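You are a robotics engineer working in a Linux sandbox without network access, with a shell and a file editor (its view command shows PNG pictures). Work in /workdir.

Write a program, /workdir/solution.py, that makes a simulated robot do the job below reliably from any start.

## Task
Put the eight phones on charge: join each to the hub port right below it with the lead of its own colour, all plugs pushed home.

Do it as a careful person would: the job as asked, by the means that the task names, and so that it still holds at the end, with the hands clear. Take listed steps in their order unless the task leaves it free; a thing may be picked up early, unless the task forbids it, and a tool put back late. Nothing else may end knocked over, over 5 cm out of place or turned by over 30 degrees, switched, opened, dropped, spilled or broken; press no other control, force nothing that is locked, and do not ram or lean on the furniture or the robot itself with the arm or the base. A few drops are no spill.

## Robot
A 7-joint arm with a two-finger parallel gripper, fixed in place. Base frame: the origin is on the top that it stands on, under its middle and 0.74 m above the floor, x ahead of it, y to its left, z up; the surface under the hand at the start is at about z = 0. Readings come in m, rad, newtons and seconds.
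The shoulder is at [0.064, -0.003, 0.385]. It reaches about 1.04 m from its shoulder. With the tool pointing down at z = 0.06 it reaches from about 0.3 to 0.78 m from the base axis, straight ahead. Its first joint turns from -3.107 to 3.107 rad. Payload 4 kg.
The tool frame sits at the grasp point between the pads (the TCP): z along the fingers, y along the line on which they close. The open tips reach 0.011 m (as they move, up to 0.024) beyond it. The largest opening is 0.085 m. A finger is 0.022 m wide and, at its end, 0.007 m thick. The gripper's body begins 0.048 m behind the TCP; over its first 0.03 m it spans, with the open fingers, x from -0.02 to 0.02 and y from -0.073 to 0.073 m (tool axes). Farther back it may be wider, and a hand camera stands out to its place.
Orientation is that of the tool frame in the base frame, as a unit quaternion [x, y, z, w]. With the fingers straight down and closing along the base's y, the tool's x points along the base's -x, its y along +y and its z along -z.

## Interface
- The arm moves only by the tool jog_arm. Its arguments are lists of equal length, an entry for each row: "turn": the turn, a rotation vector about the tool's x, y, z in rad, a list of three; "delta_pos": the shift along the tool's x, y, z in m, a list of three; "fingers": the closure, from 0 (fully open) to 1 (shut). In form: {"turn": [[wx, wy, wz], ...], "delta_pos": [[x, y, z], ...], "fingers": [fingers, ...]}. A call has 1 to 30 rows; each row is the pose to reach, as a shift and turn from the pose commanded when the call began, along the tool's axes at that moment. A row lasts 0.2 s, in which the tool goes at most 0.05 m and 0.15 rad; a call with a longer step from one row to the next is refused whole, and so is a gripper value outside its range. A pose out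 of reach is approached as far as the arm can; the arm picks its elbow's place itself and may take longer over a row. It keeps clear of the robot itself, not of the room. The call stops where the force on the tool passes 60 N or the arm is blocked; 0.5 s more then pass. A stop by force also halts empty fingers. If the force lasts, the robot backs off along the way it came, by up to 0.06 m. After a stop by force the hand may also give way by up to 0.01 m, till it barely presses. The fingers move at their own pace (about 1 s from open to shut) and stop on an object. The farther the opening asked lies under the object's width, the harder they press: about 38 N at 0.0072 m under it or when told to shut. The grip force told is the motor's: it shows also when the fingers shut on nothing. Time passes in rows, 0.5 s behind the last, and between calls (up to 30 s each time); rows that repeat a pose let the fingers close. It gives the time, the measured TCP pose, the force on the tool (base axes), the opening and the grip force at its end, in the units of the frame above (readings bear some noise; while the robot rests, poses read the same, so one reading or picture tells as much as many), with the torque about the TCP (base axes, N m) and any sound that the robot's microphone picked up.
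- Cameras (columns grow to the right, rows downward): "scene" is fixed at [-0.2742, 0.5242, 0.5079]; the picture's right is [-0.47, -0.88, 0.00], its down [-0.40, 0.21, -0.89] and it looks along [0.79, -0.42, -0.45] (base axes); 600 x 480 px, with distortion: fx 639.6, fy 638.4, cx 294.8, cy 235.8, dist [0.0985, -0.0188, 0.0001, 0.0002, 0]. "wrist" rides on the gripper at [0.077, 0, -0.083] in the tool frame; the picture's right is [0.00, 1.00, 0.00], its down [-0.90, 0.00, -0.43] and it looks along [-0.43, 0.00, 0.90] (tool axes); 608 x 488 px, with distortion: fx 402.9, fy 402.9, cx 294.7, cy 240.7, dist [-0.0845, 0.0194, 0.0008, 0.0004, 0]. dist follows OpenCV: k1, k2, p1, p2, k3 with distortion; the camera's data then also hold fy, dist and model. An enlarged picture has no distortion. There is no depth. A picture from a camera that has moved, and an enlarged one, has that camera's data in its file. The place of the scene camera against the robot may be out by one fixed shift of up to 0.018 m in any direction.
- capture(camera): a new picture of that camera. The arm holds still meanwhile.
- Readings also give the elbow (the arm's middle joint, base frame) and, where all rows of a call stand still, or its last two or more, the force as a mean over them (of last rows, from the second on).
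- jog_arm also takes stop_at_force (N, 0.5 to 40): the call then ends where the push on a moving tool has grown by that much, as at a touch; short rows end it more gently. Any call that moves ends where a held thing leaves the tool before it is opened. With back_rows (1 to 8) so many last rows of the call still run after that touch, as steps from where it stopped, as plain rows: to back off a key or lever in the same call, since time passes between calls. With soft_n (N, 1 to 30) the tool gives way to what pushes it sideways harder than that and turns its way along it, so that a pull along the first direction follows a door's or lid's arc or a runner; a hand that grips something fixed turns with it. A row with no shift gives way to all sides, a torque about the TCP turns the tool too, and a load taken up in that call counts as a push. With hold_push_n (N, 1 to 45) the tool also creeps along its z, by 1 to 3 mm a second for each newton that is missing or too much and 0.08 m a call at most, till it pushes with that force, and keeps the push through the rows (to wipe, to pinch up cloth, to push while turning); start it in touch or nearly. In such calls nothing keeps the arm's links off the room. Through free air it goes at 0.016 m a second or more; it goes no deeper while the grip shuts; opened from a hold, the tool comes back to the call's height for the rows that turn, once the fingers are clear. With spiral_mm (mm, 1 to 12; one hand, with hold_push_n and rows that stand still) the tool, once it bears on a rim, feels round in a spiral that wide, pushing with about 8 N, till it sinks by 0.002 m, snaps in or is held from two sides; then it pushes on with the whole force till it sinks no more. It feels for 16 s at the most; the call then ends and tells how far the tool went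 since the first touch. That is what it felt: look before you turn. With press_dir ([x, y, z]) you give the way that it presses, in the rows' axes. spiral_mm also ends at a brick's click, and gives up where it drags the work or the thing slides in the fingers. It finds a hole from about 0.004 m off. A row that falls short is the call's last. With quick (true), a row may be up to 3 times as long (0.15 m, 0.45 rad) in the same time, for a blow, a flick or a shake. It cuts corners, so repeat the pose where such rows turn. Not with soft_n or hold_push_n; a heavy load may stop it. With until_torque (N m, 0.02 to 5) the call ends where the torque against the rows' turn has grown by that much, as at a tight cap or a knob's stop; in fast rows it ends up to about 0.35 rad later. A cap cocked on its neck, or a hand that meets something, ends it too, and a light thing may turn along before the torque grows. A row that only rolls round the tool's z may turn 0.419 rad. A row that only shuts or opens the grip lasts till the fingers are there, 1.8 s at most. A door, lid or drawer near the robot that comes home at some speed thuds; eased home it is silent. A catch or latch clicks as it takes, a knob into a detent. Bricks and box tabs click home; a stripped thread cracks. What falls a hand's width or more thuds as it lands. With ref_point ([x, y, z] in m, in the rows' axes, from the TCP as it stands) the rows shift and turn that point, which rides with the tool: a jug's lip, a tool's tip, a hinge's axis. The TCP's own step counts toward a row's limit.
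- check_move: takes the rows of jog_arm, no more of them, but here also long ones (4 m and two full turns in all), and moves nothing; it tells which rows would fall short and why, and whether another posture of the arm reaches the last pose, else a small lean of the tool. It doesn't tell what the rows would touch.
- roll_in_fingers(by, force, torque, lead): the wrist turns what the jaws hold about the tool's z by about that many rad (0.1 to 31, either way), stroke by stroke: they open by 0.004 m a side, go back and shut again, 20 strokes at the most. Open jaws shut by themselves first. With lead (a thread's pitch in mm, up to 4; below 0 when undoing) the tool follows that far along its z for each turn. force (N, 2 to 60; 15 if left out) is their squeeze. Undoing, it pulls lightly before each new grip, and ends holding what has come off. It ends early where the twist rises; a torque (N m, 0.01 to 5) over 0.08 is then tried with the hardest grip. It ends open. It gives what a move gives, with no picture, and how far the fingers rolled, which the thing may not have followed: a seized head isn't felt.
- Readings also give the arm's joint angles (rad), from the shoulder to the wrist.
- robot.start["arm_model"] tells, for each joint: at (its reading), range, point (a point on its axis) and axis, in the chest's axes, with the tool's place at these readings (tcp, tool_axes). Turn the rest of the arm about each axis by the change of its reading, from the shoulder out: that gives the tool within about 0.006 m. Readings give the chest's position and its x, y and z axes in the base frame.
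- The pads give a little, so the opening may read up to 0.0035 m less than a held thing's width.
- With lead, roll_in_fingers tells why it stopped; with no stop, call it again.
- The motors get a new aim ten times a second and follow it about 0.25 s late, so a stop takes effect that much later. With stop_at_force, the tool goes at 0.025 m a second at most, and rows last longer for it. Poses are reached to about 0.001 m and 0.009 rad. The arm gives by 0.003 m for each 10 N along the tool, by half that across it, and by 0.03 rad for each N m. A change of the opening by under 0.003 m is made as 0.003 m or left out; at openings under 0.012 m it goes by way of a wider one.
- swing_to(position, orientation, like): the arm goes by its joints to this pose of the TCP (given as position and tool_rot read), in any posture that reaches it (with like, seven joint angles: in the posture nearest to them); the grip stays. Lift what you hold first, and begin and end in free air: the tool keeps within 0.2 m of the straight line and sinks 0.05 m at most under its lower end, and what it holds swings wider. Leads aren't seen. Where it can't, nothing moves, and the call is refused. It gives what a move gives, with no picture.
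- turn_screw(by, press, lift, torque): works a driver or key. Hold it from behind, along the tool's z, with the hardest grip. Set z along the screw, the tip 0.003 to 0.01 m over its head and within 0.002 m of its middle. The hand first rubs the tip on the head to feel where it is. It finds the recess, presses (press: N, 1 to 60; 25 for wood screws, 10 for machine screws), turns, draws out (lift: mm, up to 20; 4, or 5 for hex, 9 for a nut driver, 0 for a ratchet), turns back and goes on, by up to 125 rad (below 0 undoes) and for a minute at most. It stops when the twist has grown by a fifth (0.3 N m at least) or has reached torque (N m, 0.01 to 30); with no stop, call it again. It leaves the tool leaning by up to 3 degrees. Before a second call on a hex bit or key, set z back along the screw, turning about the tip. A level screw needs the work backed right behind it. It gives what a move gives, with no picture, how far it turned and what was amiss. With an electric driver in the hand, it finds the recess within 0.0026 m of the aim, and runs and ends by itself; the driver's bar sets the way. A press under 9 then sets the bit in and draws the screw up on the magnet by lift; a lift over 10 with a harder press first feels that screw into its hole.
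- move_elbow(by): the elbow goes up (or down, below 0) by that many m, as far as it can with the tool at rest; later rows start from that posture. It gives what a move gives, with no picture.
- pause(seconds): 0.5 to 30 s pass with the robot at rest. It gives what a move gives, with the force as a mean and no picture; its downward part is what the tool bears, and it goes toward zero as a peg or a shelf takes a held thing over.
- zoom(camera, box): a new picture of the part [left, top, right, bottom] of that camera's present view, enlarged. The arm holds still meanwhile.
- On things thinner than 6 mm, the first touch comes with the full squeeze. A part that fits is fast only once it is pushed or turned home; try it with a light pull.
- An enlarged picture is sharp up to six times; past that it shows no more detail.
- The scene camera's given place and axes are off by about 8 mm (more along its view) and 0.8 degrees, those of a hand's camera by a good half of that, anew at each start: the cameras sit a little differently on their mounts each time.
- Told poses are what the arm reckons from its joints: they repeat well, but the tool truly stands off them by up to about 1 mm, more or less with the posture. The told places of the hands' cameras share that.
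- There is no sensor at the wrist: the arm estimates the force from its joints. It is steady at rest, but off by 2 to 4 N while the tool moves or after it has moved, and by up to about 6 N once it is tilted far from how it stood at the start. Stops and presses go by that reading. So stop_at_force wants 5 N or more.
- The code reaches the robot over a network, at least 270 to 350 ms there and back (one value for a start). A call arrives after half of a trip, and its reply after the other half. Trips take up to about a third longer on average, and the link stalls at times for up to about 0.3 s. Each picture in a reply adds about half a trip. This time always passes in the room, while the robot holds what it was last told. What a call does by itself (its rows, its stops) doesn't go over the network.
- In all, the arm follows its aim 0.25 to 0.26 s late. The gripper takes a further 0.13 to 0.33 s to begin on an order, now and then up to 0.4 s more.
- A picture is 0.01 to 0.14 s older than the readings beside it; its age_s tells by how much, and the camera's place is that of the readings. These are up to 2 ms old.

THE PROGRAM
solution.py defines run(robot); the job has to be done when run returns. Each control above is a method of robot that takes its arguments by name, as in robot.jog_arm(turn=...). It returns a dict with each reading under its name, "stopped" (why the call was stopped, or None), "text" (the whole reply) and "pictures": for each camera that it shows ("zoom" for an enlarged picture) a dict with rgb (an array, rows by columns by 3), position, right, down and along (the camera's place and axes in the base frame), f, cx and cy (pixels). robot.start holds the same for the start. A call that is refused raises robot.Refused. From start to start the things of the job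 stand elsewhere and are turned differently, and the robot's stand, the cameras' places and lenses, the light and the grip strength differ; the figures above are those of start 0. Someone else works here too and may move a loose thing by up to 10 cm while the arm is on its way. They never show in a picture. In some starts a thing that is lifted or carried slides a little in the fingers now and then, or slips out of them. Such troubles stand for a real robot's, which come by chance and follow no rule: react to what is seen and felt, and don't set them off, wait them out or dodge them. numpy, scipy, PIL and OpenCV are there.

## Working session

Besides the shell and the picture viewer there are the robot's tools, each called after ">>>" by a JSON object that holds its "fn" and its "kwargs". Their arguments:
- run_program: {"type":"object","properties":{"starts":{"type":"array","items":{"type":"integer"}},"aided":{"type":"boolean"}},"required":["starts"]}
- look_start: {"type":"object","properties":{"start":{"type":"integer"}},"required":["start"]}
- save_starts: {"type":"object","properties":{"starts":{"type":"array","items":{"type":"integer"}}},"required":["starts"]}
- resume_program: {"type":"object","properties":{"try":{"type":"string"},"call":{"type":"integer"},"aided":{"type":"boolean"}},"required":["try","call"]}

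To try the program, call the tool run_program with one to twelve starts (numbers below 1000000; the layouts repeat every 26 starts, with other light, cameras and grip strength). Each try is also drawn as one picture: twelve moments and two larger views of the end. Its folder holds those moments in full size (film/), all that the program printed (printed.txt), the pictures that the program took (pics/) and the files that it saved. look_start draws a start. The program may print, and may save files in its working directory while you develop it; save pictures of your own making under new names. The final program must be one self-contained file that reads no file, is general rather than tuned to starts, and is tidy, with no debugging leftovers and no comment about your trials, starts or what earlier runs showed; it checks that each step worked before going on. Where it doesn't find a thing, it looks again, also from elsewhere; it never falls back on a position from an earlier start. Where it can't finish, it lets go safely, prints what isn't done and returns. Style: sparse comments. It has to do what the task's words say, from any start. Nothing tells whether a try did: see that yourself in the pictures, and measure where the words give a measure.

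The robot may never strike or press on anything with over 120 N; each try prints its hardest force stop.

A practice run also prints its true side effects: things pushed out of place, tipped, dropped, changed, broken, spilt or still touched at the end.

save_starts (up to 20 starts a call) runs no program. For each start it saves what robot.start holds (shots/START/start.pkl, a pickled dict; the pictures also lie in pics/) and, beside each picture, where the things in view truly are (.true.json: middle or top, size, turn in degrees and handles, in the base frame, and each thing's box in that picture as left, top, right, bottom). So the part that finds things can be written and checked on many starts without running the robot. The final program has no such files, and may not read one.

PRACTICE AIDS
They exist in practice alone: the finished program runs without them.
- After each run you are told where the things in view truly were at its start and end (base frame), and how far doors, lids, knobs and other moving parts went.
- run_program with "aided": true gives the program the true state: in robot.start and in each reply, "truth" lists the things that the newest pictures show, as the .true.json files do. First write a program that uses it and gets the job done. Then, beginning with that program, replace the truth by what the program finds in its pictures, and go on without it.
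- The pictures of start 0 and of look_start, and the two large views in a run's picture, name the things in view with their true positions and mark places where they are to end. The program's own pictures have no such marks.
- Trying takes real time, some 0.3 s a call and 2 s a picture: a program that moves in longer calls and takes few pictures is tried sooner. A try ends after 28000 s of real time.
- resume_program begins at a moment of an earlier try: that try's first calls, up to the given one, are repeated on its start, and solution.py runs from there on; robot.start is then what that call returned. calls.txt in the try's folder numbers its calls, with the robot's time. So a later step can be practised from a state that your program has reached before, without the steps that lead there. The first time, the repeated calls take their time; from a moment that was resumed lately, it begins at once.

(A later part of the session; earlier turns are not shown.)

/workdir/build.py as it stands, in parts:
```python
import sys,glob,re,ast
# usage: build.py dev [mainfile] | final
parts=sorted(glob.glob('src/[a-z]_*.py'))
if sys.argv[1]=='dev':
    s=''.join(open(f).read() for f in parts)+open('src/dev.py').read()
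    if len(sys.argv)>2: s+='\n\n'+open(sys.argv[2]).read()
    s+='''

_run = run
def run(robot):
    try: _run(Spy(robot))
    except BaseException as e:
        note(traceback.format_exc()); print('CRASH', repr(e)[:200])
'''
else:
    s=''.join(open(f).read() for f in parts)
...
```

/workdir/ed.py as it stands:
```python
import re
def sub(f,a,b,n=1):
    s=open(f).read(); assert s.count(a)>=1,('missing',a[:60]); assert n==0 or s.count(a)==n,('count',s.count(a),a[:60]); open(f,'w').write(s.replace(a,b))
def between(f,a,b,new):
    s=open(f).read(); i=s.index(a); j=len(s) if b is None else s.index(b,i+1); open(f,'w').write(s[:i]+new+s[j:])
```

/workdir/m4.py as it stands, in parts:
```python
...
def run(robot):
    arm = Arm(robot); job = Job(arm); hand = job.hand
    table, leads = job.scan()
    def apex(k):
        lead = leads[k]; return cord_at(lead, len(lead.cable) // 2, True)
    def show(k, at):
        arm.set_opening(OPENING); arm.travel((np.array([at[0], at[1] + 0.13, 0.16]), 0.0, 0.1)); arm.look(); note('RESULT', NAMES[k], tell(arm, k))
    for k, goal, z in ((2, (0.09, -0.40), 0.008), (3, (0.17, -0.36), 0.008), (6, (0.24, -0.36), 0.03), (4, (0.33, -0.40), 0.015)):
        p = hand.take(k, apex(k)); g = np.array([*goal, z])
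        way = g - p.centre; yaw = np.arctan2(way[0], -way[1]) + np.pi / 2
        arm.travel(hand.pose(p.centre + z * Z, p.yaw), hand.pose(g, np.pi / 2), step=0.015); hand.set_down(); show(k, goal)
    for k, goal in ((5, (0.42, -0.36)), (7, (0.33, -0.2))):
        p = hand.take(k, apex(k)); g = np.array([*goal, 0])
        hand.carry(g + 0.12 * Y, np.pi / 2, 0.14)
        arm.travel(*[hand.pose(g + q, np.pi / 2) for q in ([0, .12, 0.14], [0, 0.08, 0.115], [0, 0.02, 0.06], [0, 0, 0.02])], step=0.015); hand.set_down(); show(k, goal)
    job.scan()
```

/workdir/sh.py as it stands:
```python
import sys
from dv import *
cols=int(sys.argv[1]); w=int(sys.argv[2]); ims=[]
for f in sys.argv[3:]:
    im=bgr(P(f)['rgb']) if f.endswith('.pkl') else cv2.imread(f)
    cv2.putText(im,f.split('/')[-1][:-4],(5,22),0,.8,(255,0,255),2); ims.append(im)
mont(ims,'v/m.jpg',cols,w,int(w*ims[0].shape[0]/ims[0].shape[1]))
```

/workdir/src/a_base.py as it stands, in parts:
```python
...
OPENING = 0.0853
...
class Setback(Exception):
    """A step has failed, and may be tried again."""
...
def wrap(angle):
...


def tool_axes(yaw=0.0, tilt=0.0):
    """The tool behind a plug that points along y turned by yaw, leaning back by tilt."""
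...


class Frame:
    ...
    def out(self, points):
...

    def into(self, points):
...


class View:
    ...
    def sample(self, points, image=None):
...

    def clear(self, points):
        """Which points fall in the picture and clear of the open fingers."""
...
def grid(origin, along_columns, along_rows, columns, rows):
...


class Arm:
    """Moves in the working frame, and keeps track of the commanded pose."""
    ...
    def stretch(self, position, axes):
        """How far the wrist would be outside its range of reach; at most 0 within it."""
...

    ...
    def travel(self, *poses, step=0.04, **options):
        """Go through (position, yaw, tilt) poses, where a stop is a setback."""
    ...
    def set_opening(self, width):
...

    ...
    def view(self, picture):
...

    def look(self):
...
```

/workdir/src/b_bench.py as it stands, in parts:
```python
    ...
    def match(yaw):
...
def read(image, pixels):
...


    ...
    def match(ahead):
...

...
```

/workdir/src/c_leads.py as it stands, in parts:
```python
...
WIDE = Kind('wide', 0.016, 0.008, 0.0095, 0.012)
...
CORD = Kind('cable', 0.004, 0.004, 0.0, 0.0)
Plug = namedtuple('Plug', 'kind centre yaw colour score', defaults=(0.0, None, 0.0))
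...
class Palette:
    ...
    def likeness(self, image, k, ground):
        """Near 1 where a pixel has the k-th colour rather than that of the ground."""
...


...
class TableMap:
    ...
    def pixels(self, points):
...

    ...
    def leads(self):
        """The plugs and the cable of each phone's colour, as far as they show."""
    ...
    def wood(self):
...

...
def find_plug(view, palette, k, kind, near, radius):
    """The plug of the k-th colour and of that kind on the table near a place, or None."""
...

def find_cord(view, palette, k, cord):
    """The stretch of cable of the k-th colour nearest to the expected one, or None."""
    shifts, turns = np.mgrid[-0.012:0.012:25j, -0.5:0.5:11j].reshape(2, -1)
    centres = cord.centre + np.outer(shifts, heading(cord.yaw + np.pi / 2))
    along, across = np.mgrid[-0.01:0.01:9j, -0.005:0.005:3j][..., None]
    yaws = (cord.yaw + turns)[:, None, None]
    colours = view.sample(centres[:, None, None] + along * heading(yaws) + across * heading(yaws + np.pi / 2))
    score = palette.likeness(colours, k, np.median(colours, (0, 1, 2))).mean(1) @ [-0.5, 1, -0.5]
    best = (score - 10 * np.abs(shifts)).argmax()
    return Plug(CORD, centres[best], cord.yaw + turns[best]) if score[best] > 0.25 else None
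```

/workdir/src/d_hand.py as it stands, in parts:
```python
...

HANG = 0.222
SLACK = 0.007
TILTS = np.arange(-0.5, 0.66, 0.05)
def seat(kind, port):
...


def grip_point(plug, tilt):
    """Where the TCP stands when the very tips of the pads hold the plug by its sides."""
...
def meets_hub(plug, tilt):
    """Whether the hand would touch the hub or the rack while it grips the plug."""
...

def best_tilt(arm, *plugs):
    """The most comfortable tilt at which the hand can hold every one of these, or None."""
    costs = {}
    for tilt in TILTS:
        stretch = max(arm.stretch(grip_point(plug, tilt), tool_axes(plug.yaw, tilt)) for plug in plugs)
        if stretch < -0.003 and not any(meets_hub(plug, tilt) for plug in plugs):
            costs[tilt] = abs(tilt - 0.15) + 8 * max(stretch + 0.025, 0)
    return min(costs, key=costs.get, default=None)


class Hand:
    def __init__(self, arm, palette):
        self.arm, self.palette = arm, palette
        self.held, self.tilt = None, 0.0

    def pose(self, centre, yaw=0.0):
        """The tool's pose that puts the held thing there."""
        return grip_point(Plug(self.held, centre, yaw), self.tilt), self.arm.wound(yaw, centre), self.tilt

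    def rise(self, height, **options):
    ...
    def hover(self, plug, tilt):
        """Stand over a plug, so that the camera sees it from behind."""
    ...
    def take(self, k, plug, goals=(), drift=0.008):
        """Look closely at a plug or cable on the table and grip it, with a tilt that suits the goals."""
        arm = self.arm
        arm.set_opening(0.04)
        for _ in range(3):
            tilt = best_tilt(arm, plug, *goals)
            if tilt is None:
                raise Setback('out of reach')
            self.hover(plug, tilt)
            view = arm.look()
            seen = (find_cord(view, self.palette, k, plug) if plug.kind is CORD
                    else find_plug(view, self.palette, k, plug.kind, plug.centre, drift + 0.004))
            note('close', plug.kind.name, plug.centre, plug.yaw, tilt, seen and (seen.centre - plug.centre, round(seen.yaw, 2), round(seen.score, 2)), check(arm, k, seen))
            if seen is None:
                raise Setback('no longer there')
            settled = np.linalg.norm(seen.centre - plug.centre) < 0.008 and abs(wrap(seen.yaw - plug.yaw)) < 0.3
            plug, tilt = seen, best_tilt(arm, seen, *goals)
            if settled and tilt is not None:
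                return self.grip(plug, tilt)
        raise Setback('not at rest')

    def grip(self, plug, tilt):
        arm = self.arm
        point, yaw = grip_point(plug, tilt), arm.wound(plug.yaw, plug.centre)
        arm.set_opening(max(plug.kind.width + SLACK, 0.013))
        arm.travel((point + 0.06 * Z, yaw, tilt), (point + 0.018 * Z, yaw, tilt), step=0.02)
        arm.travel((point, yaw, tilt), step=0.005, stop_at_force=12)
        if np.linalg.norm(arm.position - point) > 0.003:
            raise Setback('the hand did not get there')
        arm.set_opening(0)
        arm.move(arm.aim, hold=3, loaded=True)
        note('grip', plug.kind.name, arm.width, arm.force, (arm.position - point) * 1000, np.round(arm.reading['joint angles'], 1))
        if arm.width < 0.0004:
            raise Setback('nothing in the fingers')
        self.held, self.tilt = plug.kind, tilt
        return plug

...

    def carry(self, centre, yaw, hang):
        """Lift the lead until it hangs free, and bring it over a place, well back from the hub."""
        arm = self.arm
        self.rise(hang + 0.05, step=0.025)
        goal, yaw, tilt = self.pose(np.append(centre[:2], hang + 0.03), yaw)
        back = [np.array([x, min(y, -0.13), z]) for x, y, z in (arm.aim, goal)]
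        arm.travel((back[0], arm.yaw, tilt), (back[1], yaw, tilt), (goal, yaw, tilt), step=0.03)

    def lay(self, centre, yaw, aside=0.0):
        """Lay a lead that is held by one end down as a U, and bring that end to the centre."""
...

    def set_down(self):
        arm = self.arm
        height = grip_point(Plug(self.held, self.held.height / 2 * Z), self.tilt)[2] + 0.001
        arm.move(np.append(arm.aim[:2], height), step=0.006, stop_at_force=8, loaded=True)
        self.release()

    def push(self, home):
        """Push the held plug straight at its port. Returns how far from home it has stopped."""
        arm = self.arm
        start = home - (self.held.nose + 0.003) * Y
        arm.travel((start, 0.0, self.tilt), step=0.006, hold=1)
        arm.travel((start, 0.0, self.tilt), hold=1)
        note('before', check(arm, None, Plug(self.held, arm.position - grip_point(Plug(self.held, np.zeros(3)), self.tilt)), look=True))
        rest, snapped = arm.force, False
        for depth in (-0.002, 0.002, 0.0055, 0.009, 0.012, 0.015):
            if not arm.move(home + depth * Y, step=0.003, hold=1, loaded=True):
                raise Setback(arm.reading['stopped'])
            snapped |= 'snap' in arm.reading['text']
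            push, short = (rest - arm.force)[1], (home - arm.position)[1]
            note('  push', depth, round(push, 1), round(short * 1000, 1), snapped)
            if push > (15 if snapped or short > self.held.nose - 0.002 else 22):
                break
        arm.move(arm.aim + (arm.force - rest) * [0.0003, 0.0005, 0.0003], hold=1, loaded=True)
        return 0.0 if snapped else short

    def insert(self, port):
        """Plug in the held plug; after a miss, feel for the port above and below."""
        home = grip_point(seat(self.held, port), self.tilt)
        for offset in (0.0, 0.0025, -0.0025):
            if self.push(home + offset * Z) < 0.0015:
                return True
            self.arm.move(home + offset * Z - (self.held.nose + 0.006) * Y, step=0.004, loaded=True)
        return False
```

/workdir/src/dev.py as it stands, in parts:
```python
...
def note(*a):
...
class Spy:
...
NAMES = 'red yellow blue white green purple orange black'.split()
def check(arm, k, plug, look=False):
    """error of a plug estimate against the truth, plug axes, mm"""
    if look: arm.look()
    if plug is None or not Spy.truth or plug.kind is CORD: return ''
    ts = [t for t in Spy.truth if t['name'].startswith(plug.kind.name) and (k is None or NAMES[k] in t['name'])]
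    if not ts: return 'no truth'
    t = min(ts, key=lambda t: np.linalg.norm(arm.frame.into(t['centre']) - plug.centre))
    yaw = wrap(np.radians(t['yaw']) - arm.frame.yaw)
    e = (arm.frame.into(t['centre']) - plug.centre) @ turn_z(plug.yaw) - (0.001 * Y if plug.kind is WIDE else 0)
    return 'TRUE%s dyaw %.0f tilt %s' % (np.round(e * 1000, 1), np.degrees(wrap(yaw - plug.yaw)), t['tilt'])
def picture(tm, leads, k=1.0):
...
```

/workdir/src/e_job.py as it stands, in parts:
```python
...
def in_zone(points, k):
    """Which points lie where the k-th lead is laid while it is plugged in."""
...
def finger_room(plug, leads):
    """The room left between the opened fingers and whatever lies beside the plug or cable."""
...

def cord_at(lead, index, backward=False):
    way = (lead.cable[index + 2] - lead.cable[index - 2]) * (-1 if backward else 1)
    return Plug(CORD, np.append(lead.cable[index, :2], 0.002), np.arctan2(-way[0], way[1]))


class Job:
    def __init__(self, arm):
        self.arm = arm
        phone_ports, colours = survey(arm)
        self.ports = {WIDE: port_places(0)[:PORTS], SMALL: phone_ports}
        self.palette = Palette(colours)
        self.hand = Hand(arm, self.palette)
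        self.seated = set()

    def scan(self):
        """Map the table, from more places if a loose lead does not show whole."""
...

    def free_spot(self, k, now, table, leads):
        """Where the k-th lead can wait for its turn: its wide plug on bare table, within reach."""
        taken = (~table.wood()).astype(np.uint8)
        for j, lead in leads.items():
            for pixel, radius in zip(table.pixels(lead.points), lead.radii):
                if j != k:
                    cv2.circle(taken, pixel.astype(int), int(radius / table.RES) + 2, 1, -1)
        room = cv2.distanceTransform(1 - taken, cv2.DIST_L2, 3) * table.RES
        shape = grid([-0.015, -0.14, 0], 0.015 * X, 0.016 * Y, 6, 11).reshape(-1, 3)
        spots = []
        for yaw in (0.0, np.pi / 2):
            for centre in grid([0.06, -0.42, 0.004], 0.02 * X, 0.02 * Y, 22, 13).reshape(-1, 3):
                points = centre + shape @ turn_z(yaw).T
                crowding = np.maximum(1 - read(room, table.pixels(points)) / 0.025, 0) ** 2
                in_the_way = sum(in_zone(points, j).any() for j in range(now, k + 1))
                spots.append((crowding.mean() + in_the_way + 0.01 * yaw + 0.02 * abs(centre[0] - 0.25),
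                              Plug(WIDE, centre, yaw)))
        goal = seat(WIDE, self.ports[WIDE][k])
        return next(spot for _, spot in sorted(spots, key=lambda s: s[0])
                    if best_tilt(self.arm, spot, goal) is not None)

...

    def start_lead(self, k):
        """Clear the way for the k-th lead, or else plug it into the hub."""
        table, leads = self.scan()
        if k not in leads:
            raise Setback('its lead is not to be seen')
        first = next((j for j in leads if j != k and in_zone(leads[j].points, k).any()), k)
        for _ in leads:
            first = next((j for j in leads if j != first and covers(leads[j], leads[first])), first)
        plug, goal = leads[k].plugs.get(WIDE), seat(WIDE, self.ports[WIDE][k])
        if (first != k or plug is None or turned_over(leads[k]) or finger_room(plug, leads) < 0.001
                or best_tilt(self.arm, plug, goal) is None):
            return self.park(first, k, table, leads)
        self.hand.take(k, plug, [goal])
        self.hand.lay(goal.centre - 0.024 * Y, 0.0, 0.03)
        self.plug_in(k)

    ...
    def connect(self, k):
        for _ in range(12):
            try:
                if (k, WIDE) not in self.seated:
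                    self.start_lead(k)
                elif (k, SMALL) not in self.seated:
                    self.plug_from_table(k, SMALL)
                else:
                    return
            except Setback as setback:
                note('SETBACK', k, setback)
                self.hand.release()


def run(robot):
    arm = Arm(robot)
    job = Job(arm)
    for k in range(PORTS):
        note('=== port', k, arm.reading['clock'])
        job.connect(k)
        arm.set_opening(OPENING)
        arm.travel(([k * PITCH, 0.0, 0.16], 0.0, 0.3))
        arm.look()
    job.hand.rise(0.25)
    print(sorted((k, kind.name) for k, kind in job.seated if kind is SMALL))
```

View /workdir/v/m.jpg

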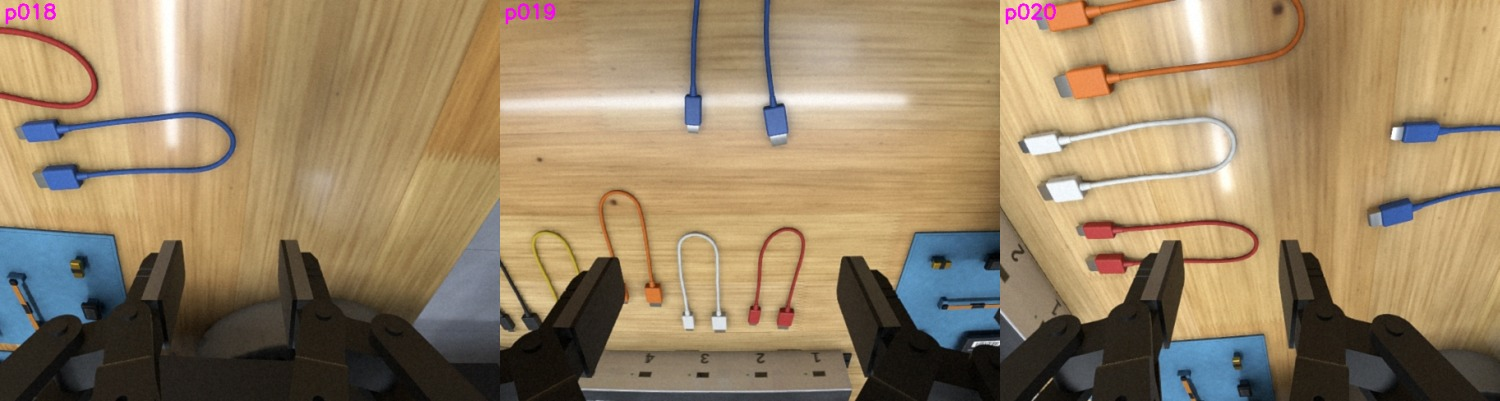

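```bash
cd /workdir; python3 - <<'E'
from ed import *
between('src/c_leads.py','def find_cord(',None,'''def find_shift(view, palette, k, cable):
    """How far a traced cable now lies from its trace, or None if it is no longer about there."""
    points = cable[view.clear(cable)] * [1, 1, 0] + 0.002 * Z
    if len(points) < 10:
        return None
    shifts = grid([-0.006, -0.006, 0], 0.001 * X, 0.001 * Y, 13, 13).reshape(-1, 3)
    colours = view.sample(points + shifts[:, None])
    score = palette.likeness(colours, k, np.median(colours, (0, 1))).mean(1)
    note('shift', score.max(), np.median(score))
    return shifts[score.argmax()] if score.max() > np.median(score) + 0.15 else None
''')
f='src/d_hand.py'
sub(f,'''            view = arm.look()
            seen = (find_cord(view, self.palette, k, plug) if plug.kind is CORD
                    else find_plug(view, self.palette, k, plug.kind, plug.centre, drift + 0.004))
''','''            seen = find_plug(arm.look(), self.palette, k, plug.kind, plug.centre, drift + 0.004)
''')
sub(f,'''    def grip(self, plug, tilt):''','''    def take_cord(self, k, cord, cable, tilt):
        self.arm.set_opening(0.04)
        self.hover(cord, tilt)
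        shift = find_shift(self.arm.look(), self.palette, k, cable)
        if shift is None:
            raise Setback('no longer there')
        return self.grip(cord._replace(centre=cord.centre + shift), tilt)

    def grip(self, plug, tilt):''')
s=open('m4.py').read().replace('hand.take(k, apex(k))','hand.take_cord(k, apex(k), leads[k].cable, best_tilt(arm, apex(k)))'); open('m4.py','w').write(s)
E
python3 build.py dev m4.py
```

```text
1234 lines
```

>>> {"fn": "run_program", "kwargs": {"starts": [0], "aided": true}}

```text
start 0: the program ran to its end; ended at 116 s after 59 calls; force stops 0; side effects: none; picture: runs/024_start0/film.png
truly, at the start (base frame, m): red charging lead middle [0.296, 0.216, 0.002]; wide red plug middle [0.287, 0.287, 0.004], turned -6.0 degrees; small red plug middle [0.321, 0.282, 0.004], turned -6.0 degrees; yellow charging lead middle [0.517, 0.221, 0.002]; wide yellow plug middle [0.5, 0.291, 0.004], turned 0.0 degrees; small yellow plug middle [0.534, 0.29, 0.004], turned 0.0 degrees; blue charging lead middle [0.253, 0.135, 0.002]; wide blue plug middle [0.225, 0.202, 0.004], turned 9.0 degrees; small blue plug middle [0.259, 0.206, 0.004], turned 9.0 degrees; white charging lead middle [0.376, 0.222, 0.002]; wide white plug middle [0.359, 0.292, 0.004], turned 0.0 degrees; small white plug middle [0.393, 0.291, 0.004], turned 0.0 degrees; green charging lead middle [0.621, 0.154, 0.003]; wide green plug middle [0.639, 0.225, 0.004], turned -28.0 degrees; small green plug middle [0.668, 0.207, 0.004], turned -28.0 degrees; purple charging lead middle [0.675, 0.236, 0.002]
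truly, at the end (base frame, m): red charging lead middle [0.297, 0.216, 0.002]; wide red plug middle [0.287, 0.287, 0.004], turned -6.0 degrees; small red plug middle [0.321, 0.282, 0.004], turned -6.0 degrees; yellow charging lead middle [0.517, 0.221, 0.002]; wide yellow plug middle [0.5, 0.291, 0.004], turned 0.0 degrees; small yellow plug middle [0.534, 0.29, 0.004], turned 0.0 degrees; blue charging lead middle [0.341, -0.004, 0.002]; wide blue plug middle [0.309, 0.069, 0.004], turned 12.0 degrees; small blue plug middle [0.372, 0.06, 0.004], turned -6.0 degrees; white charging lead middle [0.424, 0.036, 0.002]; wide white plug middle [0.393, 0.11, 0.004], turned 7.0 degrees; small white plug middle [0.457, 0.1, 0.004], turned -4.0 degrees; green charging lead middle [0.621, 0.154, 0.003]; wide green plug middle [0.639, 0.225, 0.004], turned -28.0 degrees; small green plug middle [0.668, 0.207, 0.004], turned -28.0 degrees; purple charging lead middle [0.675, 0.236, 0.002]
CRASH Setback('no longer there')
```

```bash
cd /workdir; D=$(ls -d runs/* | tail -1); grep -E "RESULT|shift|Error|Setback|scan|!" $D/log.txt | cut -c1-150; python3 sh.py 1 800 $(ls $D/map*.jpg | tail -1)
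```

```text
[35|17] scan {0: 2, 1: 2, 2: 2, 3: 2, 4: 2, 5: 2, 6: 2, 7: 2} map017
[37|18] shift 0.9883 0.0698
[46|19] RESULT blue ['wide  [  62. -283.    4.] yaw 12 tilt 90', 'small [ 125. -291.    4.] yaw -6 tilt 90']
[48|20] shift 0.9537 0.1108
[57|21] RESULT white ['wide  [ 146. -241.    4.] yaw 7 tilt 90', 'small [ 210. -251.    4.] yaw -4 tilt 90']
[59|22] shift 0.1833 0.1060
    raise Setback('no longer there')
<run_path>.Setback: no longer there
```

View /workdir/v/m.jpg

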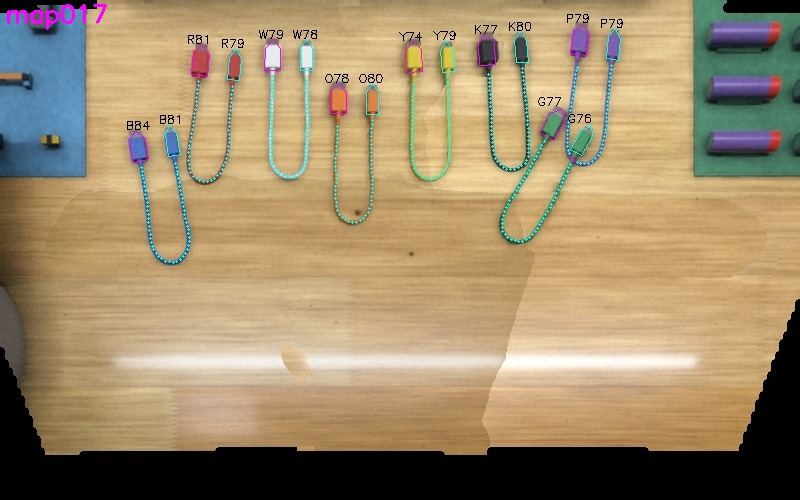

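```bash
cd /workdir; cat > m4.py <<'E'
def tell(arm, k):
    o = []
    for t in Spy.truth:
        if NAMES[k] in t['name'] and 'plug' in t['name']:
            o.append('%s %s yaw %.0f tilt %s' % (t['name'][:5], np.round(arm.frame.into(t['centre']) * 1000), t['yaw'], t['tilt']))
    return o
def run(robot):
    arm = Arm(robot); job = Job(arm); hand = job.hand
    def take(k, tilt, i=0):
        table, leads = job.scan(); lead = leads[k]
        return hand.take_cord(k, cord_at(lead, len(lead.cable) // 2 + i, True), lead.cable, tilt)
    def show(k, at):
        arm.set_opening(OPENING); arm.travel((np.array([at[0], at[1] + 0.13, 0.16]), 0.0, 0.1)); arm.look(); note('RESULT', NAMES[k], tell(arm, k))
    for k, goal, z, tilt in ((2, (0.09, -0.42), 0.008, 0.45), (3, (0.17, -0.40), 0.04, 0.15), (4, (0.35, -0.42), 0.015, -0.4)):
        p = take(k, tilt); g = np.array([*goal, z])
        arm.travel(hand.pose(p.centre + z * Z, p.yaw), hand.pose(g, np.pi / 2), step=0.015); hand.set_down(); show(k, goal)
    for k, goal, tilt in ((5, (0.44, -0.36), 0.0), (1, (0.26, -0.4), 0.15), (0, (0.06, -0.2), 0.4), (1, (0.26, -0.4), 0.15)):
        p = take(k, tilt); g = np.array([*goal, 0])
        hand.carry(g + 0.12 * Y, np.pi / 2, 0.14)
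        arm.travel(*[hand.pose(g + q, np.pi / 2) for q in ([0, .12, 0.14], [0, 0.08, 0.115], [0, 0.02, 0.06], [0, 0, 0.02])], step=0.015); hand.set_down(); show(k, goal)
    job.scan()
E
python3 build.py dev m4.py
```

```text
1233 lines
```

>>> {"fn": "run_program", "kwargs": {"starts": [0], "aided": true}}

```text
start 0: the program ran to its end; ended at 207 s after 108 calls; force stops 0; side effects: ch lead green c is still touched; picture: runs/025_start0/film.png
truly, at the start (base frame, m): red charging lead middle [0.296, 0.216, 0.002]; wide red plug middle [0.287, 0.287, 0.004], turned -6.0 degrees; small red plug middle [0.321, 0.282, 0.004], turned -6.0 degrees; yellow charging lead middle [0.517, 0.221, 0.002]; wide yellow plug middle [0.5, 0.291, 0.004], turned 0.0 degrees; small yellow plug middle [0.534, 0.29, 0.004], turned 0.0 degrees; blue charging lead middle [0.253, 0.135, 0.002]; wide blue plug middle [0.225, 0.202, 0.004], turned 9.0 degrees; small blue plug middle [0.259, 0.206, 0.004], turned 9.0 degrees; white charging lead middle [0.376, 0.222, 0.002]; wide white plug middle [0.359, 0.292, 0.004], turned 0.0 degrees; small white plug middle [0.393, 0.291, 0.004], turned 0.0 degrees; green charging lead middle [0.621, 0.154, 0.003]; wide green plug middle [0.639, 0.225, 0.004], turned -28.0 degrees; small green plug middle [0.668, 0.207, 0.004], turned -28.0 degrees; purple charging lead middle [0.675, 0.236, 0.002]
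truly, at the end (base frame, m): red charging lead middle [0.297, 0.216, 0.002]; wide red plug middle [0.287, 0.287, 0.004], turned -6.0 degrees; small red plug middle [0.321, 0.282, 0.004], turned -6.0 degrees; yellow charging lead middle [0.517, 0.221, 0.002]; wide yellow plug middle [0.5, 0.291, 0.004], turned 0.0 degrees; small yellow plug middle [0.534, 0.29, 0.004], turned 0.0 degrees; blue charging lead middle [0.338, -0.025, 0.002]; wide blue plug middle [0.312, 0.048, 0.004], turned 9.0 degrees; small blue plug middle [0.36, 0.041, 0.004], turned 1.0 degrees; white charging lead middle [0.426, -0.003, 0.002]; wide white plug middle [0.399, 0.072, 0.004], turned 5.0 degrees; small white plug middle [0.461, 0.06, 0.004], turned -4.0 degrees; green charging lead middle [0.596, -0.02, 0.002]; wide green plug middle [0.554, 0.041, 0.004], turned 15.0 degrees; small green plug middle [0.623, 0.055, 0.004], turned -9.0 degrees; purple charging lead middle [0.63, 0.087, 0.002]
CRASH Setback("stopped in row 4: the force on the tool changed by as much as was asked; the commanded pose now lies on the row's line, as far along as the tool got")
```

```bash
cd /workdir; D=$(ls -d runs/* | tail -1); grep -E "RESULT|grip|Error|Setback|!" $D/log.txt | cut -c1-120; python3 sh.py 2 800 $(ls $D/map*.jpg | tail -2)
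```

```text
[40|18] grip cable 0.0005 [-0.0014  0.8     1.5   ] [ 0.5437 -0.4188  0.7707] [-0.1  1.1 -0.5  2.1  0.7  0.6 -0.9]
[46|19] RESULT blue ['wide  [  65. -304.    4.] yaw 9 tilt 90', 'small [ 113. -311.    4.] yaw 1 tilt 90']
[63|25] grip cable 0.0020 [-1.3036  2.0978  0.9   ] [-0.084  -0.3005  0.1094] [ 0.1  1.  -0.4  2.   0.7  0.4 -1.2]
[69|26] RESULT white ['wide  [ 152. -280.    4.] yaw 5 tilt 90', 'small [ 214. -292.    4.] yaw -4 tilt 90']
[86|32] grip cable 0.0013 [0.0961 2.3002 2.    ] [-0.9753  0.6221  0.1811] [ 0.4  1.   0.1  1.7  1.   0.4 -2.1]
[92|33] RESULT green ['wide  [ 307. -310.    4.] yaw 14 tilt 90', 'small [ 376. -296.    4.] yaw -11 tilt 87']
[108|39]   ! jog_arm stopped in row 4: the force on the tool changed by as much as was asked; the commanded pose now lie
    return self.grip(cord._replace(centre=cord.centre + shift), tilt)
  File "solution.py", line 878, in grip
    raise Setback(self.reading['stopped'])
<run_path>.Setback: stopped in row 4: the force on the tool changed by as much as was asked; the commanded pose now lies
```

View /workdir/v/m.jpg

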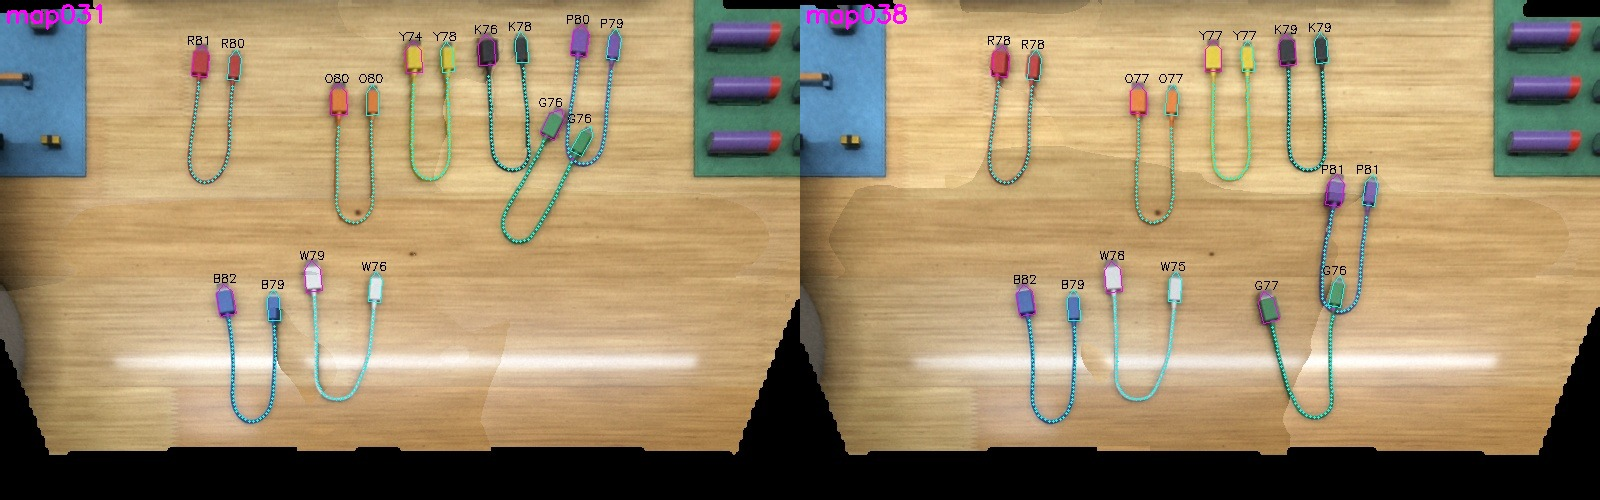

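```bash
cd /workdir; python3 - <<'E'
from ed import *
between('m4.py',"    for k, goal, z, tilt in","    for k, goal, tilt in","")
sub('m4.py',"((5, (0.44, -0.36), 0.0), (1, (0.26, -0.4), 0.15), (0, (0.06, -0.2), 0.4), (1, (0.26, -0.4), 0.15))","((4, (0.40, -0.40), 0.0), (1, (0.26, -0.4), 0.15), (0, (0.12, -0.38), 0.4), (1, (0.26, -0.4), 0.15), (1, (0.26, -0.4), 0.15))")
E
python3 build.py dev m4.py
```

```text
1230 lines
```

>>> {"fn": "run_program", "kwargs": {"starts": [0], "aided": true}}

```text
start 0: the program ran to its end; ended at 263 s after 140 calls; force stops 0; side effects: ch lead yellow is still touched; picture: runs/026_start0/film.png
truly, at the start (base frame, m): red charging lead middle [0.296, 0.216, 0.002]; wide red plug middle [0.287, 0.287, 0.004], turned -6.0 degrees; small red plug middle [0.321, 0.282, 0.004], turned -6.0 degrees; yellow charging lead middle [0.517, 0.221, 0.002]; wide yellow plug middle [0.5, 0.291, 0.004], turned 0.0 degrees; small yellow plug middle [0.534, 0.29, 0.004], turned 0.0 degrees; blue charging lead middle [0.253, 0.135, 0.002]; wide blue plug middle [0.225, 0.202, 0.004], turned 9.0 degrees; small blue plug middle [0.259, 0.206, 0.004], turned 9.0 degrees; white charging lead middle [0.376, 0.222, 0.002]; wide white plug middle [0.359, 0.292, 0.004], turned 0.0 degrees; small white plug middle [0.393, 0.291, 0.004], turned 0.0 degrees; green charging lead middle [0.621, 0.154, 0.003]; wide green plug middle [0.639, 0.225, 0.004], turned -28.0 degrees; small green plug middle [0.668, 0.207, 0.004], turned -28.0 degrees; purple charging lead middle [0.675, 0.236, 0.002]
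truly, at the end (base frame, m): red charging lead middle [0.384, 0.015, 0.002]; wide red plug middle [0.382, 0.092, 0.004], turned -8.0 degrees; small red plug middle [0.415, 0.075, 0.004], turned -7.0 degrees; yellow charging lead middle [0.53, -0.007, 0.002]; wide yellow plug middle [0.516, 0.079, 0.004], turned 3.0 degrees; small yellow plug middle [0.569, 0.042, 0.004], turned -9.0 degrees; blue charging lead middle [0.253, 0.135, 0.002]; wide blue plug middle [0.225, 0.202, 0.004], turned 9.0 degrees; small blue plug middle [0.259, 0.206, 0.004], turned 9.0 degrees; white charging lead middle [0.376, 0.222, 0.002]; wide white plug middle [0.359, 0.292, 0.004], turned 0.0 degrees; small white plug middle [0.393, 0.291, 0.004], turned 0.0 degrees; green charging lead middle [0.649, -0.01, 0.002]; wide green plug middle [0.609, 0.054, 0.005], turned 5.0 degrees; small green plug middle [0.681, 0.064, 0.004], turned -3.0 degrees; purple charging lead middle [0.622, 0.113, 0.002]
CRASH Setback('nothing in the fingers')
```

```bash
cd /workdir; D=$(ls -d runs/* | tail -1); grep -E "RESULT|grip|Error|Setback|!" $D/log.txt | cut -c1-120; python3 sh.py 2 800 $(ls $D/map*.jpg | tail -3 | sed -n '1p;3p')
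```

```text
[40|18] grip cable 0.0015 [-2.2022  1.2962  1.5   ] [0.2671 0.4607 0.5534] [ 0.   1.1 -0.4  1.5  0.5  0.7 -1.3]
[48|19] RESULT green ['wide  [ 362. -297.    5.] yaw 5 tilt 92', 'small [ 434. -287.    4.] yaw -3 tilt 90']
[65|25] grip cable 0.0013 [-0.3033  1.8995  1.9   ] [ 0.4812 -0.4229  0.0768] [ 0.   1.1 -0.5  1.5  0.6  0.8 -0.9]
[73|26] RESULT yellow ['wide  [ 267. -275.    4.] yaw -5 tilt 90', 'small [ 306. -290.    4.] yaw -4 tilt 90']
[90|32] grip cable 0.0005 [-2.7021  1.1954  1.3   ] [-0.1905  0.1673  0.4485] [ 0.   1.1 -0.6  2.   0.6  0.6 -1. ]
[98|33] RESULT red ['wide  [ 135. -260.    4.] yaw -8 tilt 90', 'small [ 168. -277.    4.] yaw -7 tilt 90']
[115|39] grip cable 0.0020 [-2.6027  1.5955  1.9   ] [ 0.203  -0.2208  0.1768] [-0.4  1.1 -0.5  1.7  0.6  0.7 -0.8]
[123|40] RESULT yellow ['wide  [ 266. -276.    4.] yaw -5 tilt 90', 'small [ 304. -291.    4.] yaw -3 tilt 90']
[140|46] grip cable 0.0000 [-0.9019  1.0985  2.1   ] [ 0.1298 -0.2259  0.5768] [-0.4  1.1 -0.4  1.7  0.5  0.7 -0.8]
    return self.grip(cord._replace(centre=cord.centre + shift), tilt)
  File "solution.py", line 885, in grip
    raise Setback('nothing in the fingers')
<run_path>.Setback: nothing in the fingers
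```

View /workdir/v/m.jpg

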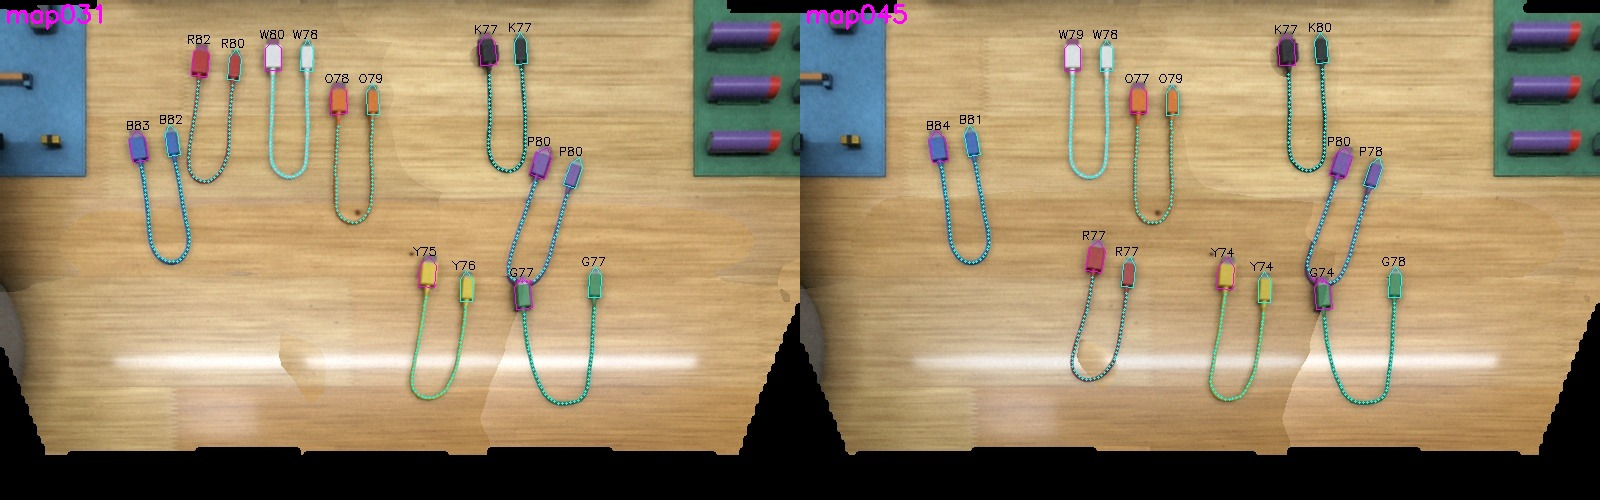

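```bash
cd /workdir
python3 - <<'E'
from ed import *
f='src/d_hand.py'
between(f,'    def carry(','    def set_down(','''    def carry(self, centre, yaw):
        """Bring a hanging lead to a place, keeping well back from the hub on the way."""
        arm = self.arm
        goal, yaw, tilt = self.pose(centre, yaw)
        back = [np.array([x, min(y, -0.13), z]) for x, y, z in (arm.aim, goal)]
        arm.travel((back[0], arm.yaw, tilt), (back[1], yaw, tilt), (goal, yaw, tilt), step=0.03)

    def lay_at_hub(self, port):
        """Let the lead hang from its wide plug, then lay it down as a U on the way to the port."""
        front = port - 0.035 * Y
        self.rise(0.27, step=0.025)
        self.carry(front + [ASIDE, 0, 0.22], 0.0)
        path = ([ASIDE, 0, 0.16], [ASIDE, -0.03, 0.14], [ASIDE, -0.11, 0.07], [ASIDE, -0.09, 0.02], [0, 0, 0])
        self.arm.travel(*[self.pose(front + point) for point in path], step=0.015)

    def move_by_bend(self, cord, ends, spot):
        """Peel a lead off the table toward its ends, and lay it down with its bend at the spot."""
        toward = ends - cord.centre[:2]
        self.arm.travel(*[self.pose(np.append(cord.centre[:2] + share * toward, height), cord.yaw)
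                          for share, height in ((0, 0.02), (0.15, 0.06), (0.6, 0.115), (0.8, 0.18))], step=0.02)
        yaw = spot.yaw + np.pi / 2
        self.carry(spot.out([0, 0.12, 0.18]), yaw)
        path = ([0, 0.12, 0.14], [0, 0.08, 0.115], [0, 0.02, 0.06], [0, 0, 0.02])
        self.arm.travel(*[self.pose(spot.out(point), yaw) for point in path], step=0.015)
        self.set_down()

''')
sub(f,'HANG = 0.222\n','ASIDE = 0.015\n')
sub(f,'''        if arm.width < 0.0004:
            raise''','''        if arm.width < 0.001 and plug.kind is not CORD:
            raise''')
sub(f,'return 0.0 if snapped else short','return snapped')
sub(f,'if self.push(home + offset * Z) < 0.0015:','if self.push(home + offset * Z):')
f='src/e_job.py'
between(f,'def cord_at(','class Job','''def cord_at(lead, index):
    way = lead.cable[index - 2] - lead.cable[index + 2]
    return Plug(CORD, np.append(lead.cable[index, :2], 0.002), np.arctan2(-way[0], way[1]))


''')
between(f,'    def free_spot(','    def start_lead(','''    def free_spot(self, k, now, table, leads, tilt):
        """Where the k-th lead can wait for its turn: a frame at its bend, on bare table and in reach."""
        taken = (~table.wood()).astype(np.uint8)
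        for j, lead in leads.items():
            for pixel, radius in zip(table.pixels(lead.points), lead.radii):
                if j != k:
                    cv2.circle(taken, pixel.astype(int), int(radius / table.RES) + 2, 1, -1)
        room = cv2.distanceTransform(1 - taken, cv2.DIST_L2, 3) * table.RES
        shape = grid([-0.032, 0, 0], 0.016 * X, 0.014 * Y, 5, 11).reshape(-1, 3)
        spots = []
        for yaw in (0.0, np.pi / 2):
            for bend in grid([0.06, -0.43, 0], 0.02 * X, 0.02 * Y, 23, 11).reshape(-1, 3):
                spot = Frame(bend, yaw)
                points = spot.out(shape)
                crowding = np.maximum(1 - read(room, table.pixels(points)) / 0.025, 0) ** 2
                in_the_way = sum(in_zone(points, j).any() for j in range(now, k + 1))
                spots.append((crowding.mean() + in_the_way + 0.01 * yaw + 0.02 * abs(bend[0] - 0.25), spot))
        goal = seat(WIDE, self.ports[WIDE][k])
        for _, spot in sorted(spots, key=lambda s: s[0]):
            if (can_hold(self.arm, Plug(CORD, spot.origin + 0.002 * Z, spot.yaw + np.pi / 2), tilt)
                    and best_tilt(self.arm, Plug(WIDE, spot.out([-0.02, 0.12, 0.004]), spot.yaw), goal) is not None):
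                return spot
        raise Setback('no room to put it aside')

    def park(self, k, now, table, leads):
        """Take a lead by its cable, as near to the middle as there is room, and lay it aside."""
        lead = leads[k]
        middle = len(lead.cable) // 2
        cords = [(abs(i) + 4000 * max(0.003 - finger_room(cord, leads), 0), cord) for i in range(-20, 21)
                 for cord in [cord_at(lead, middle + i)] if best_tilt(self.arm, cord) is not None]
        if not cords:
            raise Setback('out of reach')
        cord = min(cords, key=lambda c: c[0])[1]
        tilt = best_tilt(self.arm, cord)
        spot = self.free_spot(k, now, table, leads, tilt)
        note('park', k, min(c[0] for c in cords), spot.origin, spot.yaw)
        cord = self.hand.take_cord(k, cord, lead.cable, tilt)
        self.hand.move_by_bend(cord, lead.cable[[0, -1], :2].mean(0), spot)

''')
sub(f,"self.hand.lay(goal.centre - 0.024 * Y, 0.0, 0.03)","self.hand.lay_at_hub(self.ports[WIDE][k])")
sub(f,"for _ in range(12):","for _ in range(7):")
f='src/d_hand.py'
between(f,'def best_tilt(','class Hand','''def strain(arm, plug, tilt):
    return arm.stretch(grip_point(plug, tilt), tool_axes(plug.yaw, tilt))


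def can_hold(arm, plug, tilt):
    return strain(arm, plug, tilt) < -0.003 and not meets_hub(plug, tilt)


def best_tilt(arm, *plugs):
    """The most comfortable tilt at which the hand can hold every one of these, or None."""
    return min((tilt for tilt in TILTS if all(can_hold(arm, plug, tilt) for plug in plugs)), default=None,
               key=lambda tilt: abs(tilt - 0.15) + 8 * max(0, *(strain(arm, plug, tilt) + 0.025 for plug in plugs)))


''')
f='src/dev.py'
sub(f,"    yaw = wrap(np.radians(t['yaw']) - arm.frame.yaw)\n","    yaw = wrap(np.radians(t['yaw']) - arm.frame.yaw)\n    if np.linalg.norm(arm.frame.into(t['centre']) - plug.centre) > 0.04: return 'no truth'\n")
E
cat > lg.py <<'E'
import sys,glob,re
# brief digest of runs: lg.py [runprefix]
pre=sys.argv[1] if len(sys.argv)>1 else sorted(glob.glob('runs/*'))[-1].split('/')[1][:3]
for d in sorted(glob.glob('runs/%s_*'%pre),key=lambda d:int(d.split('start')[1])):
    L=open(d+'/log.txt').read().split('\n'); out=[]
    for l in L:
        m=re.match(r'\[(\d+)\|(\d+)\] +(.*)',l)
        if not m:
            if l and not l.startswith(' '): out.append('\n   '+l[:150])
            continue
        c,p,t=m.groups()
        if t.startswith('=== port'): out.append(' |%s:'%t.split()[2])
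        elif t.startswith('park'): out.append(' p'+t.split()[1])
        elif t.startswith('!'):
            if "['heard: snap']" in t and 'None' in t: out.append('*')
            elif 'changed by as much' in t: out.append('~')
            else: out.append(' {%s|%s %s}'%(c,p,re.sub(r'jog_arm|stopped in row|None','',t)[1:90].strip()))
        elif t.startswith('SETBACK'): out.append(' <%s|%s %s>'%(c,p,t[10:40]))
        elif t.startswith('before TRUE'):
            v=[float(x) for x in re.findall(r'-?\d+\.?\d*',t)]
            if abs(v[1]-.7)>1.6 or abs(v[2])>1.4 or abs(v[4]-90)>2: out.append(' (%s y%.1f z%.1f t%d)'%(p,v[1],v[2],v[4]))
        elif t.startswith('EV'): out.append(' [%s|%s %s]'%(c,p,t[3:80]))
    print(d[5:], re.findall(r'\[(\d+\|\d+)\]',' '.join(L))[-1], ''.join(out))
E
python3 build.py dev
```

```text
1210 lines
```

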